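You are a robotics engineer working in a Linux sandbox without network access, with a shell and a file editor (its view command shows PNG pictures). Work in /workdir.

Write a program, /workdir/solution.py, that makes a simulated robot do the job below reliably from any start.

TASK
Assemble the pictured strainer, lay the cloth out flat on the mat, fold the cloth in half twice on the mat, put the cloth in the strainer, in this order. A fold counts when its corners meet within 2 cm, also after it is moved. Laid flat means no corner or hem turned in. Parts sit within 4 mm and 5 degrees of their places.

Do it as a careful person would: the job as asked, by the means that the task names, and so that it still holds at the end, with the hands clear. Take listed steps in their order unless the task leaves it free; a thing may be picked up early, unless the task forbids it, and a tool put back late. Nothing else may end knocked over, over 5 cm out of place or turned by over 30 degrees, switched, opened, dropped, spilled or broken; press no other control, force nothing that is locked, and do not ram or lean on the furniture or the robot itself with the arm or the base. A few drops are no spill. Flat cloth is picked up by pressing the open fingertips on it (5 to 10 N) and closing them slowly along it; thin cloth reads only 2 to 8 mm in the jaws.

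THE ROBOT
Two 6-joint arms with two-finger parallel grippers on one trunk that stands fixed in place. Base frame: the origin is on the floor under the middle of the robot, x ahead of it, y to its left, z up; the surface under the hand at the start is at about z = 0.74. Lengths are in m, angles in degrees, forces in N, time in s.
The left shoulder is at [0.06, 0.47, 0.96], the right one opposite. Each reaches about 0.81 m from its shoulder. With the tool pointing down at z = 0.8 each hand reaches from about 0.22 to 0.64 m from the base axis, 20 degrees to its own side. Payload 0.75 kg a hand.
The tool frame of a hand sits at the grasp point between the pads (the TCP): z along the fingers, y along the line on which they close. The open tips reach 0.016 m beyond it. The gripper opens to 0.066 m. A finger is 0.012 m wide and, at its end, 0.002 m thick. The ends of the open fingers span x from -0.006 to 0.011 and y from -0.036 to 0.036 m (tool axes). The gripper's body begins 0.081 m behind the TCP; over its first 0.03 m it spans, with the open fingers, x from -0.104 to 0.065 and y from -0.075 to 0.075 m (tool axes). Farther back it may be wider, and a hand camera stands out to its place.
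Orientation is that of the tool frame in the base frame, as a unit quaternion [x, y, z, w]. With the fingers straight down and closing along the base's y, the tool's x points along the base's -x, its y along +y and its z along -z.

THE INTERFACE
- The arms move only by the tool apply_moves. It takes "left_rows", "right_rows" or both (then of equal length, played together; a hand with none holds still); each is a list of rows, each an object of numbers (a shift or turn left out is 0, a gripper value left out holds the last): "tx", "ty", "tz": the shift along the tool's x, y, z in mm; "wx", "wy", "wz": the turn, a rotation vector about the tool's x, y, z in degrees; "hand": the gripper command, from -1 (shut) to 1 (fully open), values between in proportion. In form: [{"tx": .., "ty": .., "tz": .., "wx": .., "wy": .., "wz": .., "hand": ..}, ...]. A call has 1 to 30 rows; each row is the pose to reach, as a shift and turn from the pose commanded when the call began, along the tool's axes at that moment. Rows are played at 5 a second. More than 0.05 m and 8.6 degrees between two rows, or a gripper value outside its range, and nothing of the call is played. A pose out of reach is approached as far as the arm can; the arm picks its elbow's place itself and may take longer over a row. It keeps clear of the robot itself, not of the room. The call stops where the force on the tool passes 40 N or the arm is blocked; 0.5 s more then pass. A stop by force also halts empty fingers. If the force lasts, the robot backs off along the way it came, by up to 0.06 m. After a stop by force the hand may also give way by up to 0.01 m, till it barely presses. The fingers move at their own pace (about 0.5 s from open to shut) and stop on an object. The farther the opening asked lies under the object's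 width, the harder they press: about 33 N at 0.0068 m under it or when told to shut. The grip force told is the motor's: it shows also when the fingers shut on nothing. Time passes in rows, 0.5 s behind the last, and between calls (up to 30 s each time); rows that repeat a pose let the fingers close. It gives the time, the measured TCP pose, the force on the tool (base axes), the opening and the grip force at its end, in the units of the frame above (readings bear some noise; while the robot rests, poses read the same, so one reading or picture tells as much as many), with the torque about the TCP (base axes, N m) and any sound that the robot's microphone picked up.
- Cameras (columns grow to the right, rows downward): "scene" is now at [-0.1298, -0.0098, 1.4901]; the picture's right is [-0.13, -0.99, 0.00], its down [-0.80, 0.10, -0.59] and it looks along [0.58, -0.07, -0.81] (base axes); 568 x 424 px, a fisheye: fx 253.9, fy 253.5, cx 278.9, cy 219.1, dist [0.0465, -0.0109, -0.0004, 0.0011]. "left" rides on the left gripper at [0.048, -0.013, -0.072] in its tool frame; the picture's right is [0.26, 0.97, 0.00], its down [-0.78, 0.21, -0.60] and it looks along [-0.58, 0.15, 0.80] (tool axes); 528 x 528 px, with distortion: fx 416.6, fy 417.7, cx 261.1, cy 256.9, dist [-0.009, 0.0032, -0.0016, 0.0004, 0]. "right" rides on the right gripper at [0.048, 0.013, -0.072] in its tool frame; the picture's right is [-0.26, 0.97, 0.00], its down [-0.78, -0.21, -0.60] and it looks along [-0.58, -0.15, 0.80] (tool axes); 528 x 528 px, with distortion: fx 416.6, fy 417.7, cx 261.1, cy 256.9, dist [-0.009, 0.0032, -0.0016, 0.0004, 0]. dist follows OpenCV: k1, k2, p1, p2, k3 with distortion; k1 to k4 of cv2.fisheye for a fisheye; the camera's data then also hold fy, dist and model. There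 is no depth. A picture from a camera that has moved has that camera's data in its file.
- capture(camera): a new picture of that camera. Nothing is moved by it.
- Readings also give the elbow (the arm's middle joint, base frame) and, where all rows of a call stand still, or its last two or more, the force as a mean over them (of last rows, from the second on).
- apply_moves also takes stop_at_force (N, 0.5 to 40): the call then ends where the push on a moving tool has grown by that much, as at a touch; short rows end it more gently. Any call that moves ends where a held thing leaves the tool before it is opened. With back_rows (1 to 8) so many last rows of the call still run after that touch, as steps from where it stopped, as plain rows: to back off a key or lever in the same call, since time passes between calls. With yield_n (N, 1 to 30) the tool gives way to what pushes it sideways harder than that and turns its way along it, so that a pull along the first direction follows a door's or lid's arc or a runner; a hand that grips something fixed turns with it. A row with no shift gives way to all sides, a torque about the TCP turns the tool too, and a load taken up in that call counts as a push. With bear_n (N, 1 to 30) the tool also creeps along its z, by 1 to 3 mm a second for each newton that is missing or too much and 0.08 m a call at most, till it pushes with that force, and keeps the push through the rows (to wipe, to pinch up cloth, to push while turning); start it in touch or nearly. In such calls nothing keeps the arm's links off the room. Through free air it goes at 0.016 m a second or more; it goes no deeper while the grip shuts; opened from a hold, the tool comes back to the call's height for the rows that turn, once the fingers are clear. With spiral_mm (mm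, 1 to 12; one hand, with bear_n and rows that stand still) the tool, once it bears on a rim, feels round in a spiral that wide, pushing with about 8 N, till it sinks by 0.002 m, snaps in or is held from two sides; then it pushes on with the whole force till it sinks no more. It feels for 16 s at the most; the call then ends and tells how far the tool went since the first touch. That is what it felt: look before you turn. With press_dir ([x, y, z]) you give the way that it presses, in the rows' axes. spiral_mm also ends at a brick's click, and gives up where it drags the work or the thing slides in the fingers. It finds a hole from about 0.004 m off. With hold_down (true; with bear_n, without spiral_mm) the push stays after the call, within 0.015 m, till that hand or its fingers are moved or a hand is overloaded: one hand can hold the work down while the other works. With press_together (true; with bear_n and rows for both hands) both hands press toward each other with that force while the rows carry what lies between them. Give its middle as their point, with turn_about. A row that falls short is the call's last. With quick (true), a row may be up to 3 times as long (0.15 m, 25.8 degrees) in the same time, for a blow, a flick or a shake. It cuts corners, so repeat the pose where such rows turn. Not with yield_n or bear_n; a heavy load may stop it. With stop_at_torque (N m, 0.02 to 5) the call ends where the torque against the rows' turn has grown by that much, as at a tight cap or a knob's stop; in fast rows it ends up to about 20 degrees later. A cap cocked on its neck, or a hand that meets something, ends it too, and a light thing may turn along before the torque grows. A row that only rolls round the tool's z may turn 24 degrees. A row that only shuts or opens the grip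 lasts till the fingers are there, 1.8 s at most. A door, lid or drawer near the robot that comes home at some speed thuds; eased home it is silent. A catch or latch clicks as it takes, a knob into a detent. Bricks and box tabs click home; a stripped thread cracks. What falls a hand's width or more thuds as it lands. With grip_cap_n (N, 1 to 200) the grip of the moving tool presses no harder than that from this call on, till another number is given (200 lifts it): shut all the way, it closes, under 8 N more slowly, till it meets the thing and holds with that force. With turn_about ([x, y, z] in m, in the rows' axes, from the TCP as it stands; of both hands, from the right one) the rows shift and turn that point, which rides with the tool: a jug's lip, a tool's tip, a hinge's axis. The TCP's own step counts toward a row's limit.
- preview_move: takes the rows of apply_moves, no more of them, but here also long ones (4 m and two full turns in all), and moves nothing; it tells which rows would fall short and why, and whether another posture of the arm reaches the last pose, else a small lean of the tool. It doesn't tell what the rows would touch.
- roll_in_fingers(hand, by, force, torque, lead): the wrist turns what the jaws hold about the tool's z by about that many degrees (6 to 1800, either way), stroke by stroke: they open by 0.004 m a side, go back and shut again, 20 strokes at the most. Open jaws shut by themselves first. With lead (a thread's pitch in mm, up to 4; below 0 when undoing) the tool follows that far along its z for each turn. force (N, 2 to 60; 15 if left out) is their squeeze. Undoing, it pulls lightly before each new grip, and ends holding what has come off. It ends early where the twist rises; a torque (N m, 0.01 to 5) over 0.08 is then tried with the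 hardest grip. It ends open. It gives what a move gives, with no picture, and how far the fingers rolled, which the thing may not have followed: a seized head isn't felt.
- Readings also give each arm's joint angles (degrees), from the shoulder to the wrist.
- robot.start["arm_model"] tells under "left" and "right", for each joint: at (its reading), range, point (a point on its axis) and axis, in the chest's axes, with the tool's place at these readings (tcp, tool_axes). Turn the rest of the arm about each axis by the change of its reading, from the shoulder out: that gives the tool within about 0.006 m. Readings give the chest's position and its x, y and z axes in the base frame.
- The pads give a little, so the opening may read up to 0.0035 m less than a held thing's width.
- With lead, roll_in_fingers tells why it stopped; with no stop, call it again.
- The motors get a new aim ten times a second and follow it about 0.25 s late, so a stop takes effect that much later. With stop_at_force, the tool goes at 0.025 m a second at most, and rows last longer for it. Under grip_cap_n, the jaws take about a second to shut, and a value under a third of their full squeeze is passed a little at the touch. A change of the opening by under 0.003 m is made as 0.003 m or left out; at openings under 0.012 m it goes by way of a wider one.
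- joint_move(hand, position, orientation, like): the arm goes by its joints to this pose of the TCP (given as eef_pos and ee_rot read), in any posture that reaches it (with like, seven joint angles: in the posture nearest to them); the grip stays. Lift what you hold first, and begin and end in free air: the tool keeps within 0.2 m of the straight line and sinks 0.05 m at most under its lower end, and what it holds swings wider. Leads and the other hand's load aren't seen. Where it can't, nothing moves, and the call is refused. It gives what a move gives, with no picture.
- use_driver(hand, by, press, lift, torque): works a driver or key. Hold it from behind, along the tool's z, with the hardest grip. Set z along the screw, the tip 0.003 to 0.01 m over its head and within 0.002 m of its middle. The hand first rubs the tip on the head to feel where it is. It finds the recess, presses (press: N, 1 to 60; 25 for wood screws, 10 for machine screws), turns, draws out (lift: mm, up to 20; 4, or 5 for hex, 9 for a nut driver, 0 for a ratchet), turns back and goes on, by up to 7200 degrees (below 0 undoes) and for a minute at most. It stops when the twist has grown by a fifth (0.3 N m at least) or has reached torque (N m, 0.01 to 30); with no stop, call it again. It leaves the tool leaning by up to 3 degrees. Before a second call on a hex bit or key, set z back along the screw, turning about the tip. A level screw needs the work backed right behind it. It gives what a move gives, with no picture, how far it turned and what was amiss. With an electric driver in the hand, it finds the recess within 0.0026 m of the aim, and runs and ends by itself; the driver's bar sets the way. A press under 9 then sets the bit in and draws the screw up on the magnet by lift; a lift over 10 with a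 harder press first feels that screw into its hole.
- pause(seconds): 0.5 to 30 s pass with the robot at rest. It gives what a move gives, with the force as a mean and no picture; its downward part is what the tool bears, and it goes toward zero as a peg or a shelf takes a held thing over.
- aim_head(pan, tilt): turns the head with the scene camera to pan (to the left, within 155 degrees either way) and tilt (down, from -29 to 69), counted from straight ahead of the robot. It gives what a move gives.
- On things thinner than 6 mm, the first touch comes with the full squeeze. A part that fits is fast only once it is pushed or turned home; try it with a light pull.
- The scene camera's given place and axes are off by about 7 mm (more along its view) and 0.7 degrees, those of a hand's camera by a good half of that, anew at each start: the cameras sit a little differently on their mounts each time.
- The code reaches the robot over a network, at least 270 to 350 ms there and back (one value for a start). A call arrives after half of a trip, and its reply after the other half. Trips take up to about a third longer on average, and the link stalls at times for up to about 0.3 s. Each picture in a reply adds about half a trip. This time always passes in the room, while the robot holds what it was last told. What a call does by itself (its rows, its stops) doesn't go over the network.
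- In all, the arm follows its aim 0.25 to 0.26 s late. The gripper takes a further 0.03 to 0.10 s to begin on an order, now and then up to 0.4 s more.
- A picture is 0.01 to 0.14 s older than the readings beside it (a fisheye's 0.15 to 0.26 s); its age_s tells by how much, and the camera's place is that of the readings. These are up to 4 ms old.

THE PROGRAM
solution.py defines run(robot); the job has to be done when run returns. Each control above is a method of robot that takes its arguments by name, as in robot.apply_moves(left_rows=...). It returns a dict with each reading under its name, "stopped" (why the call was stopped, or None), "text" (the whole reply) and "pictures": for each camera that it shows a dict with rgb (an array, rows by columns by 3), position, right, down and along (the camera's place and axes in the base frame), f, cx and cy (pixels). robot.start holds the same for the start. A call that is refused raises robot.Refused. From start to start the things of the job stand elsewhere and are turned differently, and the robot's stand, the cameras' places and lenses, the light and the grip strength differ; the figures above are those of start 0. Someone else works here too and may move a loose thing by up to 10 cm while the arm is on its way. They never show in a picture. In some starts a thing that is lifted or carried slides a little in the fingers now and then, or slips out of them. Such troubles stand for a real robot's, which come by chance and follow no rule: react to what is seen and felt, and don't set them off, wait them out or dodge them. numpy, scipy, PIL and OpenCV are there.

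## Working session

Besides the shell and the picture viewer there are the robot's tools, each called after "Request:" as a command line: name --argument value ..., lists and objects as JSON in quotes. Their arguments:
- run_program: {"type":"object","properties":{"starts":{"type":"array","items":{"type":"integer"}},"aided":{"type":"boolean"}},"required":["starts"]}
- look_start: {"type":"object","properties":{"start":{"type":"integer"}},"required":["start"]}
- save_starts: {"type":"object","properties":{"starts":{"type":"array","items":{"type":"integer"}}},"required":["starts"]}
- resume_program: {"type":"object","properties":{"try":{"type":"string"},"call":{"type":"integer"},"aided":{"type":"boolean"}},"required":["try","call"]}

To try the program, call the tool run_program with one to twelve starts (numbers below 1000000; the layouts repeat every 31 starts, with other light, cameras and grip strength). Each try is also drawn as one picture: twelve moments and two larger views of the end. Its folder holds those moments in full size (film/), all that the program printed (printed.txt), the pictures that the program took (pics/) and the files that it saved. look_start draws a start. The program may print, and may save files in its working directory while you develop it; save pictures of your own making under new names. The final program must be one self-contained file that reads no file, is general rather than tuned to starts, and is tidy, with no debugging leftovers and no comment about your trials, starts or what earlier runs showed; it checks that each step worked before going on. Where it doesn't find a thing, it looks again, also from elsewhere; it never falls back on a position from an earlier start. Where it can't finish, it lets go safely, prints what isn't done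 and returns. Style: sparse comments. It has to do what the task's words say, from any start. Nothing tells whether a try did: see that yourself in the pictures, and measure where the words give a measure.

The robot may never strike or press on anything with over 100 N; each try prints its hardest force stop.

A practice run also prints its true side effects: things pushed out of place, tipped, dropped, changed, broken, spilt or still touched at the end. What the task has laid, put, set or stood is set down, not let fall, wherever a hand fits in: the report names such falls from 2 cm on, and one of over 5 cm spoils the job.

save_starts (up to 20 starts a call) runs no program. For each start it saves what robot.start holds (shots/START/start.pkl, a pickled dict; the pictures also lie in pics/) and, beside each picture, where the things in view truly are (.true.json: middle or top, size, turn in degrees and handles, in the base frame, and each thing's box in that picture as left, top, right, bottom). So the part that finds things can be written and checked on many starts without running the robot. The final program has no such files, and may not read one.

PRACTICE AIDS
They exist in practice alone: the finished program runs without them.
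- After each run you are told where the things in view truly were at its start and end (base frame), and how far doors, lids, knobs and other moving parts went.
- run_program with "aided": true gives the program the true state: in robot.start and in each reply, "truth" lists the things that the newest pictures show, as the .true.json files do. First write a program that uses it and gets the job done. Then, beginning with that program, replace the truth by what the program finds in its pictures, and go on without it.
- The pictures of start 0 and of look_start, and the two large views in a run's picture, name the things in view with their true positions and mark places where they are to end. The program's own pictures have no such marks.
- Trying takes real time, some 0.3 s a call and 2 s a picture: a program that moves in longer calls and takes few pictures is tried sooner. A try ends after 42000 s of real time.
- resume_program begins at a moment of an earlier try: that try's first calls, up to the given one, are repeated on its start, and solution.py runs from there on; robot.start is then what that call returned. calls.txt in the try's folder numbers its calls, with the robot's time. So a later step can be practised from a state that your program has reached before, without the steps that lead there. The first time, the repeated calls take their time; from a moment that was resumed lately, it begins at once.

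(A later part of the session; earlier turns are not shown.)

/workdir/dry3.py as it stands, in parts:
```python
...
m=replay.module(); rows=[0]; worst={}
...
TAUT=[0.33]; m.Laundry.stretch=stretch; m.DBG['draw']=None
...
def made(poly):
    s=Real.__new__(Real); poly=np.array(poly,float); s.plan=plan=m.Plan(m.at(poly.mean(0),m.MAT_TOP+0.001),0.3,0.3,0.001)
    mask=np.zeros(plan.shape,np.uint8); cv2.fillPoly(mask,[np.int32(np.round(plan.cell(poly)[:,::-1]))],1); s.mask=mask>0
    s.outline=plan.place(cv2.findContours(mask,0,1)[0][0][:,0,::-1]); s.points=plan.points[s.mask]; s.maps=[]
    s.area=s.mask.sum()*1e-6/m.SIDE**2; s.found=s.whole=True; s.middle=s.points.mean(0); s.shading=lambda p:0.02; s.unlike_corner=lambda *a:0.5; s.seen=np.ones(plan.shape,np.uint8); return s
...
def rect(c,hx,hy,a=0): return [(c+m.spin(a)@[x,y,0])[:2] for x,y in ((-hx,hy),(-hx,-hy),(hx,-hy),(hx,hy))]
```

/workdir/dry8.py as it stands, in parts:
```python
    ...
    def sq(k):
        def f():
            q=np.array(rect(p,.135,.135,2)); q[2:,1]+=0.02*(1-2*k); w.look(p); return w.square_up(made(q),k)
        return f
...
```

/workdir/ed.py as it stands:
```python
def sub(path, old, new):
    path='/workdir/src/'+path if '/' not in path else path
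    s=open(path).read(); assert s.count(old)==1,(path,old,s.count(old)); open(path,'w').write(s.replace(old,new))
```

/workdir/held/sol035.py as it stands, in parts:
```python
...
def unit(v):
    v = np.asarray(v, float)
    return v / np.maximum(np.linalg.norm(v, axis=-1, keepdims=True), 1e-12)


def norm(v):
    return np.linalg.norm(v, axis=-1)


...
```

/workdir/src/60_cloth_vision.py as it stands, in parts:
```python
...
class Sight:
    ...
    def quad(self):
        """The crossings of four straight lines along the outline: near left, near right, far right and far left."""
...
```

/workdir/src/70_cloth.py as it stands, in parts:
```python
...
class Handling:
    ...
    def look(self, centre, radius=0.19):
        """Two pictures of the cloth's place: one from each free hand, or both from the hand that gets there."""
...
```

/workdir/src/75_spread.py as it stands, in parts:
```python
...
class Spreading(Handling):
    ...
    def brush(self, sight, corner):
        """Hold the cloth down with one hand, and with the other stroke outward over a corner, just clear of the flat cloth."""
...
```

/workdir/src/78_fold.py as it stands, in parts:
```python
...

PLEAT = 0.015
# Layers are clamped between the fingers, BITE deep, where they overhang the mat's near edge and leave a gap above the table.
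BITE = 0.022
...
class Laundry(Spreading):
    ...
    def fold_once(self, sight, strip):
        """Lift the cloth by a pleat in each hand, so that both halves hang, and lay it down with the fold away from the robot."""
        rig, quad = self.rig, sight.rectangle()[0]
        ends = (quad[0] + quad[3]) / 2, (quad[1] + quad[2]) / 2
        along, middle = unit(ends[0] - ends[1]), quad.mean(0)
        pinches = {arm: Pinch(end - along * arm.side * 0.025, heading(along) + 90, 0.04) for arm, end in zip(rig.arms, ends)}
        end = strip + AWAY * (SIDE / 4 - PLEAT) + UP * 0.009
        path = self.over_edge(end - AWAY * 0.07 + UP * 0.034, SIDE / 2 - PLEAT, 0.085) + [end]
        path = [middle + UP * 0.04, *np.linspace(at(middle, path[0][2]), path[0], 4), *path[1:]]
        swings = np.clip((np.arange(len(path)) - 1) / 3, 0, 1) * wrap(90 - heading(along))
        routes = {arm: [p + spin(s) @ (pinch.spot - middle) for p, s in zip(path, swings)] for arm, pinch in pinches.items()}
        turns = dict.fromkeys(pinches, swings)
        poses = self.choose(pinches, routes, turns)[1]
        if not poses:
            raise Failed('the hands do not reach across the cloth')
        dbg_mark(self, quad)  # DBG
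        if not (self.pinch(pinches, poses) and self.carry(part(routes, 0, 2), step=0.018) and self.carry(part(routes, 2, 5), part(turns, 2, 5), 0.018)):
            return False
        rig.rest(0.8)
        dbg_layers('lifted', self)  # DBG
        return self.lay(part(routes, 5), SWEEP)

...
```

```bash
cd /workdir && cat src/85_dbg.py; cat exp/e13.py; cat dry8.py; cat sumr.py
```

```text
# ---- debugging (development builds only)
import pickle, time, os, traceback, gc, ctypes
LIBC = ctypes.CDLL(None); LIBC.mallopt(-3, 131072); LIBC.mallopt(-1, 131072); LIBC.mallopt(-8, 1)
DBG = dict(pics_on=True, zed=None, hems=0, limit=1500, calls=[], notes=[], t=0.0, truth={}, n=0, pics=0, file=None, draw=os.environ.get('DRAW'))
np.set_printoptions(suppress=True, precision=4, linewidth=200)


def dbg(*a):
    if DBG['file'] is None:
        DBG['file'] = open(os.environ.get('DBGLOG', 'dbg.txt'), 'w')
    print(f"[{DBG['n']} {DBG['t']:.0f}s p{DBG['pics']}]", *[np.round(x, 4) if isinstance(x, (float, np.ndarray)) else x for x in a], file=DBG['file'], flush=True)


def note(tag, **k):
    DBG['notes'].append((tag, DBG['n'], k))


def dbg_view(view):
    view.index = DBG['pics']
    note('view', index=view.index, T=view.T, arm=view.arm.name if view.arm else None, cloth=DBG['truth'].get('cloth'))


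def dbg_play(rig, paths, forces, last):
    if rig.stopped:
        dbg('STOPPED', rig.stopped)
    for arm in paths:
        if last:
            note('play', arm=arm.name, goal=arm.goal, q=arm.q, aim=arm.aim, way=arm.way, bias=arm.bias, n=len(paths[arm]), force=(forces or {}).get(arm), T=arm.tool(), G=arm.tool(arm.goal), width=arm.width)


def dbg_fit(pairs, T, seen, agree):
    if DBG['draw']:
        ims = {}
        for (shape, view), e in zip(pairs, seen):
            k = 3 if view.fisheye else 1.5
            if view not in ims:
                ims[view] = cv2.resize(np.ascontiguousarray(view.raw[..., ::-1]), None, fx=k, fy=k, interpolation=cv2.INTER_CUBIC)
            for pts, col in ((shape.outline(view, T)[1], (255, 0, 0)), (e[1], (0, 0, 255))):
                for u in pts:
                    cv2.circle(ims[view], tuple(int(x) for x in np.clip(((u + .5) * k - .5) * 8, -9999, 99999)), 9, col, -1, cv2.LINE_AA, 3)
        DBG['fits'] = DBG.get('fits', 0) + 1
        for view, im in ims.items():
            cv2.putText(im, f'{agree:.2f}', (5, 40), 0, 0.8, (0, 255, 255), 2)
            cv2.imwrite(f"{DBG['draw']}/fit_{DBG['fits']:03d}_{view.index:03d}.png", im)


def mm(d):
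    return np.round(np.asarray(d) * ([1000] * 3 + [57.3] * 3)[:np.shape(d)[-1]], 1)


def dbg_image(name, im):
    if DBG['draw']:
        cv2.imwrite(f"{DBG['draw']}/{name}_{DBG['pics']:03d}.png", im)


def truth(name):
    return DBG['truth'].get(name)


class Recorder:
    def __init__(s, robot):
        s.robot, s.start, s.Refused = robot, robot.start, robot.Refused
        s.keep(robot.start)

    def keep(s, r):
        DBG['t'] = r.get('time_s', DBG['t'])
        names = {t['name'] for t in r.get('truth') or []}
        for n in names:
            DBG['truth'][n] = [t for t in r['truth'] if t['name'] == n]

    def __getattr__(s, name):
        def call(**k):
            try:
                r = getattr(s.robot, name)(**k)
            except s.Refused as e:
                DBG['calls'].append((name, k, str(e))); dbg('REFUSED', name, e)
                raise
            if name == 'capture':
                gc.collect(); LIBC.malloc_trim(0)
            DBG['n'] += 1; DBG["pics"] += len(r.get("pictures", {})); s.keep(r)
            DBG['calls'].append((name, k, {a: (b if a != 'pictures' else {c: {x: y for x, y in p.items() if x != 'rgb'} for c, p in b.items()}) for a, b in r.items()}))
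            if 'sound' in r['text'] or 'heard' in r['text']:
                dbg('SOUND', [l for l in r['text'].split('\n') if 'sound' in l or 'heard' in l])
            return r
        return call


def recorded(fn):
    def run(robot):
        t0 = time.process_time()
        try:
            fn(Recorder(robot))
        except Overtime:
            dbg('OVERTIME')
        except BaseException:
            dbg(traceback.format_exc())
            raise
        finally:
            dbg('cpu', time.process_time() - t0)
            if not os.environ.get('DBGLOG'):
                pickle.dump((robot.start, DBG['calls'], DBG['notes']), open('log.pkl', 'wb'))
    return run



def last_force(arm):
    return [c for c in DBG['calls'] if not isinstance(c[2], str)][-1][2].get(arm.name + '_ft_force')


def dbg_sight(s):
    note('sight', views=[v.index for v in s.views], centre=s.plan.points[s.plan.shape[0] // 2, s.plan.shape[1] // 2], cloth=DBG['truth'].get('cloth'))
    if DBG['draw']:
        ims = []
        for v in s.views:
            rgb, seen = s.plan.map(v, v.rgb)
            im = np.ascontiguousarray(np.uint8(np.clip(rgb * seen[..., None], 0, 255))[..., ::-1])
            c = np.round(s.plan.cell(s.outline)).astype(int)
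            im[c[:, 0], c[:, 1]] = (255, 0, 0)
            ims.append(im[::-1, ::-1])
        cv2.imwrite(f"{DBG['draw']}/sight_{DBG['pics']:03d}.png", np.hstack(ims))


SIGS = {0: (.275, .09, 1.066), 1: (.363, .208, 1.044), 2: (.418, .251, .985), 3: (.281, .069, 1.068), 4: (.328, .13, .984), 5: (.343, .087, 1.006), 6: (.333, .12, 1.039), 7: (.328, .132, 1.026), 8: (.275, .091, 1.062), 9: (.324, .144, 1.061), 10: (.336, .111, 1.033), 11: (.355, .221, 1.027), 12: (.374, .239, .985), 13: (.322, .146, 1.0), 14: (.321, .15, 1.04), 15: (.261, .126, 1.073)}


def which(robot):
    return min(SIGS, key=lambda s: norm(np.array(SIGS[s]) - robot.start['left_eef_pos']))


def true_corners(mat):
    c = np.array(truth('cloth')[0]['own_corners'])
    return apply(mat, c - truth('mat')[0]['top'])


def show(tag, mat):
    c = true_corners(mat)
    dbg(tag, 'open', truth('cloth')[0]['lies_open'], 'top', truth('cloth')[0]['top_z'], np.round((c - [0, mat[1, 3], MAT_TOP]) * 1000).astype(int).tolist(),
        'sides', np.round(norm(c - np.roll(c, -1, 0)) * 1000).astype(int))
    return c


def restore(robot):
    import zlib, base64
    states = pickle.loads(zlib.decompress(base64.b64decode(STATES)))
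    st = states[min(states, key=lambda k: abs(k - robot.start['time_s']))] if robot.start['time_s'] else states[-1 - which(robot)]
    rig = Rig.__new__(Rig)
    rig.robot, rig.stopped, rig.holding = robot, None, []
    rig.left, rig.right = rig.arms = Arm.__new__(Arm), Arm.__new__(Arm)
    rig.scene_error, rig.scene_balance = st['scene']
    for arm, name in zip(rig.arms, ('left', 'right')):
        arm.lens = (np.array([417., 417.]), np.array([261., 257.]))
        arm.__dict__.update(st['arms'][name])
    rig.rest(0.5)
    for arm in rig.arms:
        arm.goal, arm.lost = arm.q, True
    DBG['truth'] = {**st['truth'], **DBG['truth']}
    dbg('restored', st['start'])
    note('cal', mat=st['mat'], cams={a.name: (a.balance, a.fingers) for a in rig.arms} | {'scene': (rig.scene_balance, None)}, true_mat=np.array(truth('mat')[0]['top']))
    return rig, st['mat'], st['sieve']



def dbg_cloth(tag, work, pairs=None):
    if not truth('cloth'):
        return
    c = true_corners(work.mat)
    DBG['corners'] = c
    if pairs is None:
        return show(tag, work.mat)
    dbg(tag, 'open', truth('cloth')[0]['lies_open'], 'gaps', [(mm(c[a] - c[b]).round().astype(int).tolist(), int(round((c[a, 2] - MAT_TOP) * 1000))) for a, b in pairs],
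        'most', int(1000 * norm(c[:, None] - c[None]).max()), mm(c - [0, work.mat[1, 3], MAT_TOP]).round().astype(int).tolist())


def dbg_ids(work, p, count=1):
    return np.argsort(norm(true_corners(work.mat)[:, :2] - p[:2]))[:count].tolist() if truth('cloth') else [0] * count


def dbg_off(work, p):
    return int(1000 * norm(true_corners(work.mat)[:, :2] - p[:2]).min()) if truth('cloth') else -1


def dbg_widths(work):
    return [round(arm.width * 1000, 1) for arm in work.rig.arms]


class Overtime(Exception):
    pass


def dbg_time():
    if DBG['t'] > DBG['limit'] or os.path.exists('/workdir/STOP'):
        raise Overtime


def dbg_pairs(work, crease, closing):
    """Each corner on one side of the crease with the corner nearest to its mirror image."""
    if not truth('cloth'):
        return []
    c, n = true_corners(work.mat), toward(closing)
    side = (c - crease) @ n
    order = np.argsort(side)
    mirror = c - 2 * side[:, None] * n
    a, b = order[:2]; p, q = order[2:]
    return [(a, p), (b, q)] if norm(mirror[a] - c[p]) + norm(mirror[b] - c[q]) < norm(mirror[a] - c[q]) + norm(mirror[b] - c[p]) else [(a, q), (b, p)]


def dbg_flat(work):
    c = true_corners(work.mat)
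    return truth('cloth')[0]['lies_open'] >= 0.94 and norm(c - np.roll(c, -1, 0)).min() > 0.244 and np.ptp(norm(c - np.roll(c, -1, 0))) < 0.025


def dbg_mark(work, quad):
    if truth('cloth'):
        nl, nr, fr, fl = [dbg_ids(work, p)[0] for p in quad]
        DBG['zed'] = (fr, nr), (fl, nl)
        dbg_cloth('marked', work)


def dbg_layers(tag, work):
    """Held pair, free pair (top minus bottom), held minus free, heights from the bottom layer up."""
    if not truth('cloth') or not DBG['zed']:
        return dbg('Z', tag, dbg_widths(work))
    c = true_corners(work.mat)
    (hb, ht), (fb, ft) = DBG['zed']
    i = lambda v: np.round(np.asarray(v) * 1000).astype(int).tolist()
    held, free = (c[hb] + c[ht]) / 2, (c[fb] + c[ft]) / 2
    dbg('Z', tag, 'held', i(c[ht] - c[hb]), 'free', i(c[ft] - c[fb]), 'h-f', i(held - free), 'h', i(held[:2] - [work.middle[0] - MAT_HALF, work.middle[1]]),
        'z', i(c[[fb, ft, ht, hb], 2] - MAT_TOP), 'most', int(1000 * norm(c[:, None] - c[None]).max()), dbg_widths(work))


def dbg_trouble(step):
    def run(*a):
        try:
            return step(*a)
        except Overtime:
            raise
        except Exception as e:
            dbg('TROUBLE', repr(e), [f.name for f in traceback.extract_tb(e.__traceback__)][1:])
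            raise
    return run


def dbg_lower_tip(arm):
    return round(1000 * (apply(arm.tool(), [[0, y * (arm.width / 2 + 0.002), TIP] for y in (1, -1)])[:, 2].min() - TABLE), 1)


def dbg_keep(rig, mat, sieve):
    dbg('ASSEMBLED')
    if not os.environ.get('DBGLOG'):
        pickle.dump((DBG['t'], dict(start=which(rig.robot), scene=(rig.scene_error, rig.scene_balance), arms={a.name: dict(a.__dict__) for a in rig.arms},
                                    mat=mat, sieve=sieve, truth=DBG['truth'])), open('state.pkl', 'wb'))
    note('cal', mat=mat, cams={a.name: (a.balance, a.fingers) for a in rig.arms} | {'scene': (rig.scene_balance, None)}, true_mat=truth('mat') and np.array(truth('mat')[0]['top']))


def clear_sieve(rig, mat):
    work = Assembly(rig, mat)
    for _ in range(2):
        t = truth('strain sieve')[0]
        sieve = pose(at(apply(mat, np.array(t['top']) - truth('mat')[0]['top']), TABLE), spin(wrap(t['yaw'], 90)))
        held = work.take_sieve(rig.left, sieve, 180)
        if held is not None:
            place = pose([0.37, 0.545, TABLE], sieve[:3, :3])
            rig.move(rig.left, *(T @ inverse(held) for T in (shifted(sieve, UP * 0.01), shifted(place, UP * 0.01), place)), step=0.03)
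            work.let_go(rig.left, 0.026)
            return
        rig.look(rig.left)


def cloth_trials(robot, rig, mat, sieve, s, limit):
    work = Laundry(rig, mat, sieve)
    sight = None
    DBG.update(limit=limit, hems=s)

    def attempt(step, *a):
        if DBG['t'] > limit + 300:
            raise Overtime
        try:
            done = step(sight, *a)
        except Failed as e:
            dbg('TROUBLE', e); done = False
        if rig.holding:
            work.put_down()
        return done

    def report(tag, done, radius):
        sight = work.find(work.folded, radius if done else 0.19)
        q, sides, stray = sight.rectangle()
        dbg_cloth(tag, work, DBG['pairs'] or []); dbg('shape', done, sight.area, np.round(sides * 1000), stray)
        return sight

    for t in range(6):
        k = s + 5 * t
        VARIANT.update(variant(k))
        dbg('VARIANT', s, t, VARIANT)
        sight = work.spread(sight)
        dbg_cloth('FLAT', work)
        for n in range(4):
            quad = sight.quad()
            lengths = norm(quad[:2] - quad[2:])
            if n and abs(lengths[0] - lengths[1]) < 0.006:
                break
            for corners in np.argsort(-lengths)[1 if n else 0:]:
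                attempt(work.square_up, corners)
            sight = work.find(sight.middle)
            dbg_cloth('SQUARED', work); work.lies_flat(sight)
        done = attempt(work.fold_once)
        sight = report('FOLD1', done, 0.17)
        if done and sight.area < 0.62:
            done = attempt(work.fold_again)
            sight = report('FOLD2', done, 0.14)
            if done and sight.area < 0.36:
                attempt(work.pat, 3)
                sight = report('PATTED', done, 0.14)
                y = mat[1, 3] + 0.035
                for n in range(3):
                    c, quad = true_corners(mat), sight.quad()
                    if norm(c[:, None] - c[None]).max() > 0.045 or DBG['t'] > limit + 200:
                        break
                    corner = np.argmin(norm(quad - c.mean(0)))
                    DBG['zed'][2] = rig.right
                    pleat = n == 2
                    work.folded = at([0.37 if pleat else mat[0, 3] - MAT_HALF - 0.024 + 0.068, y], MAT_TOP)
                    for again in range(3):
                        attempt(work.bring, corner, 135 if pleat else -135, work.folded)
                        sight = report('BROUGHT', True, 0.14)
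                        corner, quad = 0 if pleat else 1, sight.quad()
                        if pleat or abs(quad[1, 0] - work.folded[0] + 0.068) < 0.008:
                            break
                    work.folded = at([0.39, y - 0.06], MAT_TOP)
                    if pleat:
                        VARIANT.update(way=-135)
                        done = attempt(work.stow, work.folded, corner)
                    else:
                        done = attempt(work.stow_clamped, work.folded)
                    sight = report('MOVED', done, 0.14)
                return


def variant(k):
    return dict(turn=k // 2 % 2, clear=(0.0008, 0.0013)[k % 2], drag=(3, 5)[k // 2 % 2], carry=(40, 25)[k % 2])


def run(robot):
    rig, mat, sieve = restore(robot)
    try:
        rig.take(robot.aim_head(pan=0, tilt=45))
        rig.park()
        clear_sieve(rig, mat)
        cloth_trials(robot, rig, mat, sieve, which(robot), LIMIT)
    except Overtime:
        dbg('OVERTIME')
    except Exception as e:
        dbg('FAILED', e, traceback.format_exc()); print('FAILED', e)


LIMIT = 450
from dry3 import *
mys=[float(a) for a in sys.argv[1:] if a[-1].isdigit() and a[0] in '-0'] or (-0.05,0,0.05,0.1); names=[a for a in sys.argv[1:] if a[0].isalpha()]
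for my in mys:
    w=setup(my); p=w.place; nxt=[None]; m.Sight=lambda *a,**k:nxt[0]
    def corner(k):
        def f():
            way=np.array([0,1.,0]); sd=np.cross(m.UP,way); tip=np.array([0.42,min(my,-.01)+k,0])
            nxt[0]=made([q[:2] for q in(tip,tip+(way+sd)*.08,tip+way*.3,tip+(way-sd)*.08)])
            w.look(np.array([0.6,my+0.33,0.74])); return w.open_out(made([(0.68,my+0.38),(0.58,my+0.39),(0.55,my+0.3),(0.57,my+0.25),(0.6,my+0.23),(0.66,my+0.27)]).corners,False)
        return f
    def hem(poly,k=0):
        s=made(poly); w.look(s.middle); return w.lay_by_corners(s,[q for q in s.pairs() if not k or (q[1].place+q[2].place)[0]*k>2*k*s.middle[0]+.1][:3],m.HEM_GRIPS[0])
    def sq(k):
        def f():
            q=np.array(rect(p,.135,.135,2)); q[2:,1]+=0.02*(1-2*k); w.look(p); return w.square_up(made(q),k)
        return f
    strip=p-m.AWAY*.03
    s0=made(rect(strip,.069,.137,1)); shift,swing=w.strip_errors(s0.quad()); c=strip+shift
    s1=lambda d=(0,0,0),a=0:made(rect(c+d,.137,.069,m.STRIP_HEADING+a))
    pk=lambda c,a:made(rect(c,.069,.069,a)); c2=c+m.toward(m.STRIP_HEADING)*.068
    c3=m.at([w.edge_x(my+.035)-.038+.0814,my+.035],m.MAT_TOP)
    steps=dict(corner=corner(0),tri=lambda:hem([(0.30,my+0.2),(0.30,my-0.12),(0.385,my-0.173),(0.53,my+0.057)]),far=lambda:hem(rect(p,.135,.135),1),near=lambda:hem(rect(p,.135,.135),-1),
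        sq0=sq(0),sq1=sq(1),
        **{f'onmat_{i}':(lambda d=d:(w.look(p),w.draw_on_mat(made(rect(p+d,.136,.136,4))))[1]) for i,d in enumerate([(-.04,0,0),(0,.04,0),(0,-.04,0),(.04,0,0)])},
        one=lambda:(w.look(p),w.fold_once(made(rect(p,.136,.136,2)),strip))[1],
        turn=lambda:(w.look(strip,.17),w.turn_strip(s0))[1],
        turn_2=lambda:(w.look(strip,.17),w.turn_strip(made(rect(strip+[.012,.01,0],.069,.137,-4))))[1],
        turn_3=lambda:(w.look(strip,.17),w.turn_strip(made(rect(strip-[.012,.01,0],.069,.137,5))))[1],
        turn_b=lambda:(w.look(c,.17),w.turn_strip(s1((.012,0,0),6)))[1],
        two=lambda:(w.look(c,.17),w.fold_again(s1(),.002))[1],
        two_l=lambda:(w.look(c,.17),w.fold_again(s1((.005,.011,0),3.5),.002))[1],
        two_r=lambda:(w.look(c,.17),w.fold_again(s1((-.005,-.011,0),-3.5),.002))[1],
        two_r2=lambda:(w.look(c,.17),w.fold_again(s1((-.005,-.011,0),3.5),.002))[1],
        two_back=lambda:(w.look(c,.17),w.fold_again(s1(),.004))[1],
        pat=lambda:(w.look(c2,.12),w.pat(pk(c2,6)))[1],
        slide=lambda:(w.look(c2,.12),w.slide(c2,c3,162))[1],slide_b=lambda:(w.look(c3,.12),w.slide(c3+[.01,0,0],c3,8))[1],
        stow=lambda:(w.look(c3,.12),w.lift_into_sieve(pk(c3,-12),.003))[1],stow_l=lambda:(w.look(c3,.12),w.lift_into_sieve(pk(c3+[0,.019,0],-6),.003))[1],
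        stow_r=lambda:(w.look(c3,.12),w.lift_into_sieve(pk(c3-[0,.019,0],-18),.003))[1],
        look=lambda:w.look(w.sieve[:3,3],.12) and True)
    for name,f in steps.items():
        if names and name not in names and name.split('_')[0] not in names: continue
        TAUT[0]=0.33; rows[0]=0; worst.clear(); t=time.time(); m.dbg('=====',my,name)
        try: r=f()
        except m.Failed as e: r='FAILED '+str(e); m.dbg(traceback.format_exc()); w.rig.holding=[]
        if w.rig.holding: w.put_down()
        print(my,name,r if isinstance(r,(bool,str)) else '-','rows',rows[0],'cpu %.1f'%(time.time()-t),{k:round(float(v),3) for k,v in worst.items()},flush=True)
"""sumr.py RUN [starts]: one line per cloth step"""
import sys,glob,re
import numpy as np
def detail(x):
    if float(x.split()[2])<0.75: return ''
    c=np.array(eval(re.search(r'(\[\[.*?\]\])',x)[1]),float); c=c[np.argsort((np.degrees(np.arctan2(*(c-c.mean(0))[:,1::-1].T))-90)%360)]
    n=np.linalg.norm; return ' [z %s sides %s shear %.1f]'%(' '.join('%d'%z for z in c[:,2]),' '.join('%d'%s for s in n(c-np.roll(c,-1,0),axis=1)),np.degrees((n(c[0]-c[2])-n(c[1]-c[3]))/382))
run=sys.argv[1]
ds=[f'runs/{run}_start{s}' for s in sys.argv[2:]] or sorted(glob.glob(f'runs/{run}_start*'),key=lambda d:int(d.split('start')[1]))
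for d in ds:
    L=open(d+'/dbg.txt').read().split('\n'); line=''
    print('==',d)
    for l in L:
        m=re.match(r'\[(\d+) (\d+)s p(\d+)\] (.*)',l)
        if not m: continue
        n,t,p,x=m.groups(); w=x.split()
        if w[0]=='STATE':
            if line: print(line)
            line=f"{n}/p{p} open {w[2]}"+detail(x)
        elif w[0]=='CORNER': line+=f" C{w[1][0]} off{w[-2]}"
        elif w[0]=='HEM': line+=f" H{w[1]}R{w[2]}"
        elif w[0]=='chosen': line+=' '+w[1]+'-'+w[2]
        elif w[0]=='hem': line+=' (%s %s %s)'%(w[1][:4],w[2][:3],re.search(r'\[(\d+, \d+)\]',x)[1])
        elif w[0]=='pinched': line+=' P'+'/'.join(str(round(float(v)*1000,1)) for v in re.findall(r"', ([\d.e-]+),",x))
        elif w[0]=='kite': line+=f" kite{w[2]}"
        elif w[0]=='tip': line+=' tip'+re.search(r'off (\d+) ([\d.]{3,4})',x)[0][3:]
        elif w[0]=='stretched': line+=f' str{w[1][:5]}>{w[2][:5]}'
        elif w[0]=='STEP': line+=' '+w[2][0]
        elif w[0]=='STOPPED': line+=' STOP:'+('arm' if 'other arm' in x else 'slip' if 'left the tool' in x else x[8:60])
        elif w[0] in('TROUBLE','NO'): line+=' !'+x[8:40]
        elif w[0]=='diagonal': line+=f' D{w[1]} {float(w[2])*1000:.0f}>{float(w[3])*1000:.0f}'
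        elif w[0]=='smooth' and w[1]=='False': line+=' unreachable'
        elif w[0]=='SQUARED': print(line); line=f'{n}/p{p} '+x[:17]+detail(x)
        elif w[0] in('FLAT','FOLD1','FOLD2','STOWED','MOVED','PATTED'): print(line); line=f'{n}/p{p} '+(x[:14] if w[0]=='FLAT' else re.sub(r'(most \d+).*',r'\1',x)+' z'+str([c[2] for c in eval(re.findall(r'(\[\[[-\d, \[\]]*\]\])',x)[-1])]))
    print(line)
```

```bash
cd /workdir && cat dry3.py && cat ed.py && cat src/50_assembly.py
```

```text
"""dry3.py [steps]: plans every cloth step kinematically on made-up outlines, for each place of the mat"""
import sys,os,pickle,time,numpy as np,cv2,replay,traceback
os.environ['DBGLOG']='/tmp/dbg.txt'
m=replay.module(); rows=[0]; worst={}
def play(rig,paths,widths=None,forces=None,**o):
    for i in range(len(next(iter(paths.values())))):
        for arm,p in paths.items():
            worst['jump']=max(worst.get('jump',0),np.abs(p[i]-arm.goal).max()); arm.goal=arm.q=arm.aim=p[i]; arm.width=0.0035
        g=m.arm_gap({a:a.q for a in rig.arms}); worst['gap']=min(worst.get('gap',1),g)
        if g<0.003: worst[traceback.extract_stack()[-3].name+str(traceback.extract_stack()[-3].lineno)]=g
    rows[0]+=len(p); return True
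def sync(rig,arm,q): arm.goal=arm.q=arm.aim=q; arm.lost=False
def stretch(w,width):
    w.through(w.line(m.at([0.45,w.place[1]+.015],1.01),TAUT[0])); return TAUT[0]
TAUT=[0.33]; m.Laundry.stretch=stretch; m.DBG['draw']=None
m.Rig.play=play; m.Rig.sync=sync; m.Rig.rest=lambda *a:None; m.Rig.settle=lambda *a:True; m.Rig.look=lambda rig,arm=None:None; m.last_force=lambda a:0
Real=m.Sight
def made(poly):
    s=Real.__new__(Real); poly=np.array(poly,float); s.plan=plan=m.Plan(m.at(poly.mean(0),m.MAT_TOP+0.001),0.3,0.3,0.001)
    mask=np.zeros(plan.shape,np.uint8); cv2.fillPoly(mask,[np.int32(np.round(plan.cell(poly)[:,::-1]))],1); s.mask=mask>0
    s.outline=plan.place(cv2.findContours(mask,0,1)[0][0][:,0,::-1]); s.points=plan.points[s.mask]; s.maps=[]
    s.area=s.mask.sum()*1e-6/m.SIDE**2; s.found=s.whole=True; s.middle=s.points.mean(0); s.shading=lambda p:0.02; s.unlike_corner=lambda *a:0.5; s.seen=np.ones(plan.shape,np.uint8); return s
def setup(my):
    st=pickle.load(open('state/6.pkl','rb'))[1]; rig=m.Rig.__new__(m.Rig); rig.stopped=None; rig.holding=[]; rig.robot=type('R',(),dict(Refused=KeyError))
    rig.left,rig.right=rig.arms=m.Arm.__new__(m.Arm),m.Arm.__new__(m.Arm)
    for arm,name in zip(rig.arms,('left','right')):
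        arm.lens=(np.array([417.,417.]),np.array([261.,257.])); arm.__dict__.update(st['arms'][name])
    d=np.array([0,my-st['mat'][1,3],0]); return m.Laundry(rig,m.shifted(st['mat'],d),m.shifted(st['sieve'],d))
def rect(c,hx,hy,a=0): return [(c+m.spin(a)@[x,y,0])[:2] for x,y in ((-hx,hy),(-hx,-hy),(hx,-hy),(hx,hy))]
def sub(path, old, new):
    path='/workdir/src/'+path if '/' not in path else path
    s=open(path).read(); assert s.count(old)==1,(path,old,s.count(old)); open(path,'w').write(s.replace(old,new))


# ---------------------------------------------------------------- assembling

SQUARE_IN_HAND = np.r_[0.004, 0.008, 0.003, np.radians([4, 0.5, 2])]
IN_HAND = np.r_[0.004, 0.008, 0.003, np.radians([4, 12, 2])]
NEAR_SEAT = np.r_[0.004, 0.004, 0.004, np.radians([2, 6, 1.5])]
VIEW_ERROR = np.r_[0.002, 0.002, 0.0005, np.radians([0.05, 0.05, 0.3])]
# A part that is held up is rubbed to and fro: x and y in mm, heading in degrees.
RUBS = [(4.5, 0, 0), (-5.5, 0, 0.8), (3, 5, 0), (6.5, 0, 0.8)]


def finger_points(opening):
    return np.array([[x * (0.006 + 0.15 * back), side * (opening / 2 + outer * (0.002 + 0.42 * back)), TIP - back]
                     for back in np.arange(0, 0.07, 0.004) for side in (1, -1) for x in (1, -1) for outer in (0, 1)])


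def plan_grasp(arm, middle, looks, thickness, depth, rolls, obstacles, tilt=0):
    """The most upright reachable tool pose astride a bar that keeps the fingers off the obstacles, and its opening."""
    best = np.inf, None, None
    for look, roll, pitch in itertools.product(looks, rolls, range(-24, 25, 6)):
        cost = abs(roll) / 8 + abs(pitch) / 12
        R = turn(toward(look) * np.radians(tilt + roll)) @ tool_down(look, pitch)
        T = pose(middle + R[:, 2] * (depth - TIP), R)
        if cost > best[0] or any(arm.reach(S, margin=4) is None for S in (T, shifted(T, UP * 0.07), backed(T, 0.09))):
            continue
        opening = thickness * (np.cos(np.radians(roll)) + abs(np.sin(np.radians(roll)))) + 0.012
        room = min([1] + [shape.distance(S, apply(T, finger_points(opening))) for shape, S in obstacles])
        cost += 700 * max(0, 0.004 - room) + abs(arm.reach(T)[5]) / 10
        if cost < best[0]:
            best = cost, T, opening
    if best[1] is None:
        raise Failed(f'a part lies out of the {arm.name} arm\'s reach')
    return best[1:]


def squared(held):
    """A held rail's pose once its sides lie flat against the pads."""
    across = held[:3, 0] * np.sign(held[1, 0])
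    R = turn(unit(np.cross(across, [0, 1, 0])) * np.arccos(np.clip(across[1], -1, 1))) @ held[:3, :3]
    return pose(apply(held, [0, 0, 0.016]) * [1, 0, 1] - R[:, 2] * 0.016, R)


def offset(shape, A, B):
    return norm(apply(A, shape.points) - apply(B, shape.points)).max()


class Assembly:
    def __init__(self, rig, mat):
        self.rig, self.mat = rig, mat
        self.dish = None
        self.filled = []
        self.loose = []
        self.notch_heading = None
        self.held = None
        self.taken_from = None
        self.sieve = None
        self.side_turns = [0, -30]

    def fixed(self):
        return [(DISH, self.dish)] + [(RAIL, self.dish @ seat) for seat in self.filled]

    def stand_by(self):
        self.rig.go({self.rig.left: pose([0.3, self.mat[1, 3] + 0.2, 1.0], tool_down(-65, 10))})

    def side_views(self, target):
        """The left hand's pictures from two sides of the dish, each trued on its rim. They renew its pose while no sieve hides it."""
        rig = self.rig
        yaw = next((yaw for yaw in (-62, -70, -78) if rig.vantage(rig.left, target, yaw, 15, 0.37, 0) is not None), -86)
        self.side_turns.reverse()
        views = sum((rig.look_at(rig.left, target, yaw + turned, 15, 0.37, 0) for turned in self.side_turns), [])
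        dish, agree = fit([DISH_RIM], views, self.dish, ON_TABLE, (0.008, 0.004, 0.002), self.fixed()[1:])
        dbg('side dish', len(views), agree, mm(difference(dish, self.dish)))  # DBG
        if agree > 0.25 and len(self.filled) < 3:
            self.dish = dish
        for view in views:
            dish, agree = fit([DISH_RIM], [view], self.dish, VIEW_ERROR, (0.006, 0.003, 0.002), self.fixed()[1:])
            if agree > 0.25:
                view.T = self.dish @ inverse(dish) @ view.T
        return views

    def close_on(self, arm, part, grasp, opening, widths):
        """Go down to the grasp and shut; returns the part's pose in the hand, or comes back up without it."""
        rig = self.rig
        rig.move(arm, backed(grasp, 0.035), width=opening)
        rig.settle([arm], 0.0012, 0.7, 3)
        if rig.move(arm, grasp, step=0.012) and (rig.settle([arm], 0.0022, 0.7, 2) or rig.arrived(arm, 0.005, 2)):
            dbg('at grasp', mm(difference(arm.tool(), grasp)), arm.width, opening)  # DBG
            rig.grip([arm], 0)
            dbg('gripped', arm.width, mm(difference(arm.tool(), grasp)))  # DBG
            if widths[0] < arm.width < widths[1]:
                rig.holding = [arm]
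                if part[2, 3] < MAT_TOP + 0.005:
                    self.taken_from = part
                self.held = inverse(arm.tool()) @ part
                return self.held
            rig.grip([arm], opening)
        rig.move(arm, backed(grasp, 0.09))

    def let_go(self, arm, opening):
        self.rig.holding = []
        self.rig.grip([arm], opening)
        self.rig.move(arm, backed(arm.tool(arm.goal), 0.04), step=0.015)
        self.rig.rise(arm, 0.07, FULL_OPEN)

    def put_back(self, arm):
        """Stand a part that did not go in where it was taken from."""
        if arm.width > 0.003:
            place = self.taken_from @ inverse(self.held)
            if self.rig.move(arm, shifted(place, UP * max(0, arm.tool(arm.goal)[2, 3] - place[2, 3])), step=0.025):
                self.rig.move(arm, place, step=0.008)

    def persist(self, step, *arguments):
        """Repeat a step until it works."""
        for _ in range(8):
            dbg_time()  # DBG
            try:
                if step(*arguments):
                    return True
            except (Failed, self.rig.robot.Refused):
                dbg('TROUBLE', traceback.format_exc())  # DBG
                self.loose, self.sieve = [], None
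                for arm in self.rig.holding:
                    with contextlib.suppress(Failed):
                        self.put_back(arm)
                    self.let_go(arm, 0.03)
        return False

    def measure_held(self, shapes, held, target):
        """The held part's pose in the right hand, or None if it is not seen there."""
        views, tool = self.side_views(target), self.rig.right.tool()
        best, square = (0, None), shapes == [RAIL] and self.rig.right.width < 0.0165
        if square:
            held = squared(held)
        for slide, tilt in itertools.product((0, -0.02, 0.02), (0, -0.12, 0.12)):
            guess = tool @ pose([slide, 0, 0], turn([0, tilt, 0])) @ held
            part, agree = fit(shapes, views, guess, SQUARE_IN_HAND if square else IN_HAND, others=self.fixed())
            best = max(best, (agree, part), key=lambda b: b[0])
            if agree > 0.6:
                break
        dbg('held', best[0], best[1] is not None and mm(difference(best[1], tool @ held)))  # DBG
        return inverse(tool) @ best[1] if best[0] > 0.3 else None

    def lower_into(self, shapes, held, seat, hover):
        """Bring the held part over its seat, line it up and ease it in, or else put it back. True if it went in."""
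        rig, arm = self.rig, self.rig.right
        for _ in range(5):
            if not rig.move(arm, shifted(self.dish @ seat, UP * hover) @ inverse(held), step=0.03) or arm.width < 0.003:
                break
            measured = self.measure_held(shapes, held, (self.dish @ seat)[:3, 3] + UP * 0.03)
            if measured is None:
                continue
            change = offset(shapes[0], held, measured)
            held = self.held = measured
            if change < 0.015:
                if self.ease_in(held, self.dish @ seat):
                    return True
                rig.rise(arm, hover - (arm.tool(arm.goal) @ held)[2, 3] + (self.dish @ seat)[2, 3])
        dbg('GAVE UP', arm.width)  # DBG
        self.put_back(arm)
        return False

    def ease_in(self, held, seat):
        """Straight down, kept in line by the readings until just above the notches, and then by feel. False if the part is held up."""
        rig, arm = self.rig, self.rig.right
        trim, rubs = np.zeros(6), iter(RUBS)

        def go(height, nudges=(0,), step=0.006):
            poses = (nudged(shifted(seat, UP * height), trim + nudge) @ inverse(held) for nudge in nudges)
            if not rig.move(arm, *poses, step=step) or arm.width < 0.003:
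                raise Failed('the part was lost')
            dbg('eased', height, len(nudges), mm(difference(arm.tool() @ held, seat)))  # DBG
            return difference(arm.tool() @ held, seat)

        with contextlib.suppress(Failed):
            for aim in (0.023, 0.0195, 0.016, 0.013, 0.0105):
                error = go(aim) - np.r_[0, 0, aim, 0, 0, 0]
                if aim < 0.018 and error[2] > 0.003:
                    return False
                trim -= 0.8 * error if aim > 0.018 else np.where(np.abs(error) > [0.0002, 0.0004, 1, 1, 1, 0.002], 0.7 * error, 0)
            height = aim
            while height > 0.0014:
                aim = max(height - 0.005, -0.001)
                height = go(aim)[2]
                if height > max(aim + 0.002, 0.0014):
                    rub = next(rubs, None)
                    if rub is None:
                        break
                    nudge = np.r_[rub[0] / 1000, rub[1] / 1000, 0, 0, 0, np.radians(rub[2])]
                    height = go(height - 0.003, (0, nudge, -nudge, 0), 0.0025)[2]
            return height < 0.002
        return False

    def inspect(self, shapes, seat):
        """Where the released part is seen (None if not near its seat), and whether it sits in the seat."""
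        views = self.side_views((self.dish @ seat)[:3, 3] + UP * 0.02)
        for x, z in ((0, 0), (0, 0.008), (0.012, 0.008), (-0.012, 0.008)):
            part, agree = fit(shapes, views, shifted(self.dish @ seat, [x, 0, z]), NEAR_SEAT, others=self.fixed())
            if agree > 0.35:
                break
        dbg('inspect', agree, mm(difference(part, self.dish @ seat)), offset(shapes[0], part, self.dish @ seat))  # DBG
        return (part, offset(shapes[0], part, self.dish @ seat) < 0.0042) if agree > 0.35 else (None, False)

    # ------------------------------------------------------------ rails

    def survey(self):
        rig = self.rig
        rig.park()
        self.dish, views = find_dish(rig, self.filled)
        for yaw, shift in ((-90, 0.0), (90, 0.05)):
            views += rig.look_at(rig.right, [0.65, self.dish[1, 3] + shift, TABLE], yaw, -15, 0.42, -0.2)
        self.loose = sorted(rails_on_table(views, self.dish, self.mat, 3 - len(self.filled), self.fixed()), key=lambda T: T[0, 3])
        if len(self.loose) + len(self.filled) < 3:
            rig.park(rig.right)
            views = views[:1] + self.side_views(self.dish[:3, 3] + UP * 0.05)
            fallen = rail_on_dish(views, self.dish, self.mat, self.fixed() + [(RAIL, T) for T in self.loose])
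            self.loose[:0] = [] if fallen is None else [fallen]
        dbg('true rails', [(t['centre'], t['yaw']) for t in truth('bearer rail') or []])  # DBG

    def take_rail(self, rail):
        """Pick the rail up; returns its pose in the hand, or None."""
        rig, arm = self.rig, self.rig.right
        obstacles = self.fixed() + [(RAIL, T) for T in self.loose]

        def plan(rail):
            look = wrap(heading(rail[:, 0]), 180) - 90
            tilt = np.degrees(np.arctan2(np.cross(UP, rail[:3, 2]) @ toward(look), rail[2, 2]))
            return plan_grasp(arm, apply(rail, [0, 0, 0.016]), [look], 0.016, 0.0085, range(-44, 45, 4), obstacles, 0.6 * tilt)

        rig.go({arm: backed(plan(rail)[0], 0.09)})
        spread, least = (ON_TABLE, 0.4) if rail[2, 3] < TABLE + 0.003 else (NEAR_SEAT, 0.1)
        seen, agree = fit([RAIL], [rig.look(arm)], rail, spread, (0.008, 0.004, 0.002), obstacles)
        dbg('rail again', agree, mm(difference(seen, rail)))  # DBG
        if agree < least:
            return None
        grasp, opening = plan(seen)
        dbg('grasp', grasp[:3, 3], grasp[:3, 2], opening)  # DBG
        held = self.close_on(arm, seen, grasp, opening, (0.011, 0.025))
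        if held is None:
            return None
        if arm.width > 0.0165 and grasp[2, 2] > -0.9:
            # Caught by its edges at a slant: stand it where the hand can take it from above.
            nearer = shifted(grasp, [min(0, max(self.dish[0, 3] + 0.27 - seen[0, 3], -0.08)), 0, 0])
            rig.move(arm, shifted(grasp, UP * 0.008), shifted(nearer, UP * 0.008), nearer, step=0.01)
            dbg('stood nearer', arm.width)  # DBG
            if not 0.011 < arm.width < 0.0165:
                return None
        if rig.rise(arm, max(TABLE + 0.072 - seen[2, 3], 0.035)):
            return squared(held) if arm.width < 0.0165 else held

    def set_rail(self, seat):
        """One try at the seat. A rail that is left askew in it is the next to be taken."""
        if not self.loose:
            self.survey()
        if not self.loose:
            return False
        self.stand_by()
        held = self.take_rail(self.loose.pop(0))
        went_in = held is not None and self.lower_into([RAIL], held, seat, 0.034)
        if self.rig.holding:
            self.let_go(self.rig.right, 0.03)
        rail, done = self.inspect([RAIL], seat) if went_in else (None, False)
        if done:
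            self.filled.append(seat)
        else:
            self.loose = [] if rail is None else [rail] + self.loose
        return done

    # ------------------------------------------------------------ sieve

    def ground(self, p):
        return MAT_TOP if square_distance(self.mat, p) < MAT_HALF else TABLE

    def sight_sieve(self, arm, place, distance=0.36):
        for _ in range(2):
            views = self.rig.look_at(arm, at(place, 0.776), arm.bearing(place), -18, distance, -0.2)
            sieve = find_sieve(views, place, self.ground(place)) if views else None
            if sieve is None or norm(sieve[:2, 3] - place[:2]) < 0.06:
                break
            place = sieve[:3, 3]
        return sieve

    def notch_side(self, sieve):
        """The sieve's pose with the notched walls on its y axis."""
        options, views = [sieve, sieve @ pose([0, 0, 0], spin(90))], []
        for yaw in (45, 80, 15):
            look = yaw + heading(sieve[:, 0])
            views += self.rig.look_at(self.rig.left, sieve[:3, 3] - toward(look) * 0.08, look, 12, 0.33, 0)
            contrasts = [notch_contrast(views, T) for T in options]
            dbg('notches', len(views), contrasts)  # DBG
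            if abs(contrasts[0] - contrasts[1]) > 0.15:
                break
        return options[int(np.argmax(contrasts))]

    def take_sieve(self, arm, sieve, wall):
        """Grip the middle of a wall (its heading from the sieve's x); returns the sieve's pose in the hand, or None."""
        def plan(sieve):
            looks = heading(sieve[:, 0]) + wall + np.array([90, -90])
            return plan_grasp(arm, apply(sieve, toward(wall) * 0.1045 + UP * 0.026), looks, 0.012, 0.01, [0], [])

        self.rig.go({arm: backed(plan(sieve)[0], 0.1)})
        seen, agree = fit([SIEVE_RIM], [self.rig.look(arm)], sieve, ON_TABLE, (0.006, 0.003, 0.002))
        dbg('sieve again', agree, mm(difference(seen, sieve)))  # DBG
        return self.close_on(arm, seen, *plan(seen), (0.003, 0.011)) if agree > 0.4 else None

    def fetch_sieve(self, place):
        """The left hand stands the sieve on the mat, where the right hand reaches it, with its notches along y."""
        rig, arm = self.rig, self.rig.left
        for shift in (0.33, 0.1, 0.5) if self.notch_heading is None else (0.05, 0.33, 0.5):
            sieve = self.sight_sieve(arm, self.mat[:3, 3] + [-0.06, shift, 0], 0.42)
            if sieve is not None:
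                break
        else:
            return False
        if self.notch_heading is None:
            sieve = self.notch_side(sieve)
            rig.rise(arm, 0.06)
        elif abs(wrap(heading(sieve[:, 0]) - self.notch_heading, 180)) > 45:
            sieve = sieve @ pose([0, 0, 0], spin(90))
        if norm(apply(sieve, [0, 0.1, 0]) - arm.shoulder) > norm(apply(sieve, [0, -0.1, 0]) - arm.shoulder) or sieve[1, 1] < -0.8:
            sieve = sieve @ pose([0, 0, 0], spin(180))
        held = self.take_sieve(arm, sieve, 90)
        if held is None:
            return False
        start, high = arm.tool(arm.goal) @ held, MAT_TOP + 0.035
        clear = at([place[0, 3], self.mat[1, 3] + 0.03], high)
        turns = [pose(clear, spin(a)) for a in np.linspace(heading(start[:, 0]), heading(place[:, 0]), 5)]
        route = [shifted(start, UP * 0.04)] + turns + [shifted(place, UP * 0.035)]
        carried = rig.move(arm, *(T @ inverse(held) for T in route), step=0.025)
        dbg('carried', carried, arm.width, mm(difference(arm.tool(), arm.tool(arm.goal))))  # DBG
        self.notch_heading = heading((arm.tool() @ held)[:, 0])
        if carried:
            rig.move(arm, place @ inverse(held), step=0.007, force=-2 * UP)
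        self.let_go(arm, 0.026)
        return carried

    def set_sieve(self):
        """One try at the sieve. One that is left askew on the rails is taken from there at the next."""
        rig, arm = self.rig, self.rig.right
        middle, sieve, self.sieve = self.mat[:3, 3], self.sieve, None
        place = pose([middle[0] - 0.065, np.clip(0, middle[1] - 0.05, middle[1] + 0.05), MAT_TOP], self.dish[:3, :3])
        if sieve is None:
            rig.park()
            if self.fetch_sieve(place):
                rig.park(rig.left)
                sieve = self.sight_sieve(arm, place[:3, 3])
        else:
            self.stand_by()
        held = None if sieve is None else self.take_sieve(arm, sieve, 180)
        if held is None:
            return False
        if rig.rise(arm, TABLE + 0.095 - (arm.tool() @ held)[2, 3]):
            self.lower_into([SIEVE, SIEVE_RIM], held, SIEVE_SEAT, 0.04)
        self.let_go(arm, 0.024)
        self.sieve, done = self.inspect([SIEVE, SIEVE_RIM], SIEVE_SEAT)
        return done


def assemble(rig, mat):
    """Returns the sieve's pose."""
    work = Assembly(rig, mat)
    if not all(work.persist(work.set_rail, seat) for seat in RAIL_SEATS):
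        raise Failed('a rail could not be set into its notches')
    if not work.persist(work.set_sieve):
        raise Failed('the sieve could not be set on the rails')
    rig.park()
    return work.dish @ SIEVE_SEAT
```

```bash
cd /workdir && python3 - <<'E'
from ed import sub
sub('78_fold.py',"""        ends = (quad[0] + quad[3]) / 2, (quad[1] + quad[2]) / 2
        along, middle = unit(ends[0] - ends[1]), quad.mean(0)
""","""        ends = [near + unit(far - near) * min(norm(far - near) / 2, HALF_SIDE) for near, far in (quad[[0, 3]], quad[[1, 2]])]
        along, middle = unit(ends[0] - ends[1]), np.mean(ends, 0)
""")
sub('78_fold.py',"PLEAT = 0.015\n","HALF_SIDE, PLEAT = 0.138, 0.015\n")
sub('/workdir/dry8.py',"""            nxt[0]=made([q[:2] for q in(tip,tip+(way+sd)*.08,tip+way*.3,tip+(way-sd)*.08)])
""","""            kite=made([q[:2] for q in(tip,tip+(way+sd)*.08,tip+way*.3,tip+(way-sd)*.08)])
            tri=made([(p[0]+.05,p[1]+.17),(p[0]-.15,p[1]+0.0),(p[0]+.05,p[1]-.17)]); flat=made(rect(p,.135,.135,2)); seq=iter([kite,kite,tri,flat,flat])
            m.Sight=lambda *a,**k:next(seq)
""")
sub('/workdir/dry8.py',"""        sq0=sq(0),""","""        **{f'brush_{i}':(lambda i=i:(w.look(p),w.brush(made(rect(p,.135,.135,2)),i))[1]) for i in range(4)},
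        sq0=sq(0),""")
sub('/workdir/dry8.py',"        TAUT[0]=0.33;","        m.Sight=lambda *a,**k:None; TAUT[0]=0.33;")
E
python3 build.py src/90_main.py && time python3 dry8.py corner brush tri far near one 2>&1 | tail -40
```

```text
-0.05 corner True rows 320 cpu 3.4 {'jump': 0.253, 'gap': 0.017}
-0.05 tri True rows 107 cpu 5.4 {'jump': 0.23, 'gap': 0.013}
-0.05 far True rows 120 cpu 2.6 {'jump': 0.157, 'gap': 0.013}
-0.05 near True rows 117 cpu 4.1 {'jump': 0.124, 'gap': 0.019}
-0.05 brush_0 True rows 61 cpu 3.3 {'jump': 0.178, 'gap': 0.009}
-0.05 brush_1 True rows 56 cpu 2.4 {'jump': 0.126, 'gap': 0.02}
-0.05 brush_2 True rows 56 cpu 2.7 {'jump': 0.173, 'gap': 0.02}
-0.05 brush_3 True rows 57 cpu 3.1 {'jump': 0.204, 'gap': 0.014}
-0.05 one True rows 110 cpu 3.2 {'jump': 0.179, 'gap': 0.015}
0 corner True rows 317 cpu 3.0 {'jump': 0.294, 'gap': 0.026}
0 tri True rows 113 cpu 5.9 {'jump': 0.202, 'gap': 0.012}
0 far True rows 125 cpu 2.4 {'jump': 0.151, 'gap': 0.027}
0 near True rows 116 cpu 4.0 {'jump': 0.163, 'gap': 0.017}
0 brush_0 True rows 62 cpu 2.7 {'jump': 0.149, 'gap': 0.013}
0 brush_1 True rows 59 cpu 2.7 {'jump': 0.205, 'gap': 0.03}
0 brush_2 True rows 60 cpu 2.9 {'jump': 0.212, 'gap': 0.03}
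0 brush_3 True rows 58 cpu 2.9 {'jump': 0.194, 'gap': 0.025}
0 one True rows 110 cpu 3.1 {'jump': 0.149, 'gap': 0.03}
0.05 corner False rows 214 cpu 1.8 {'jump': 0.317, 'gap': 0.095}
0.05 tri True rows 106 cpu 4.7 {'jump': 0.178, 'gap': 0.014}
0.05 far True rows 123 cpu 2.5 {'jump': 0.153, 'gap': 0.014}
0.05 near True rows 117 cpu 3.8 {'jump': 0.139, 'gap': 0.018}
0.05 brush_0 True rows 61 cpu 2.4 {'jump': 0.214, 'gap': 0.019}
0.05 brush_1 True rows 56 cpu 3.1 {'jump': 0.19, 'gap': 0.01}
0.05 brush_2 True rows 55 cpu 2.8 {'jump': 0.241, 'gap': 0.017}
0.05 brush_3 True rows 54 cpu 2.7 {'jump': 0.195, 'gap': 0.008}
0.05 one True rows 109 cpu 2.9 {'jump': 0.148, 'gap': 0.018}
0.1 corner False rows 217 cpu 1.8 {'jump': 0.284, 'gap': 0.095}
0.1 tri True rows 105 cpu 4.9 {'jump': 0.17, 'gap': 0.008}
0.1 far FAILED no two corners of the cloth are in reach rows 21 cpu 1.3 {'jump': 0.14, 'gap': 0.019}
0.1 near True rows 98 cpu 3.8 {'jump': 0.127, 'gap': 0.019}
0.1 brush_0 True rows 64 cpu 2.0 {'jump': 0.173, 'gap': 0.011}
0.1 brush_1 True rows 57 cpu 3.2 {'jump': 0.159, 'gap': 0.019}
0.1 brush_2 FAILED the hands do not reach the cloth's corners rows 11 cpu 2.4 {'jump': 0.135, 'gap': 0.019}
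0.1 brush_3 True rows 41 cpu 2.2 {'jump': 0.211, 'gap': 0.019}
0.1 one True rows 104 cpu 2.9 {'jump': 0.228, 'gap': 0.011}
real	1m52.280s
user	1m48.842s
sys	0m1.350s
```

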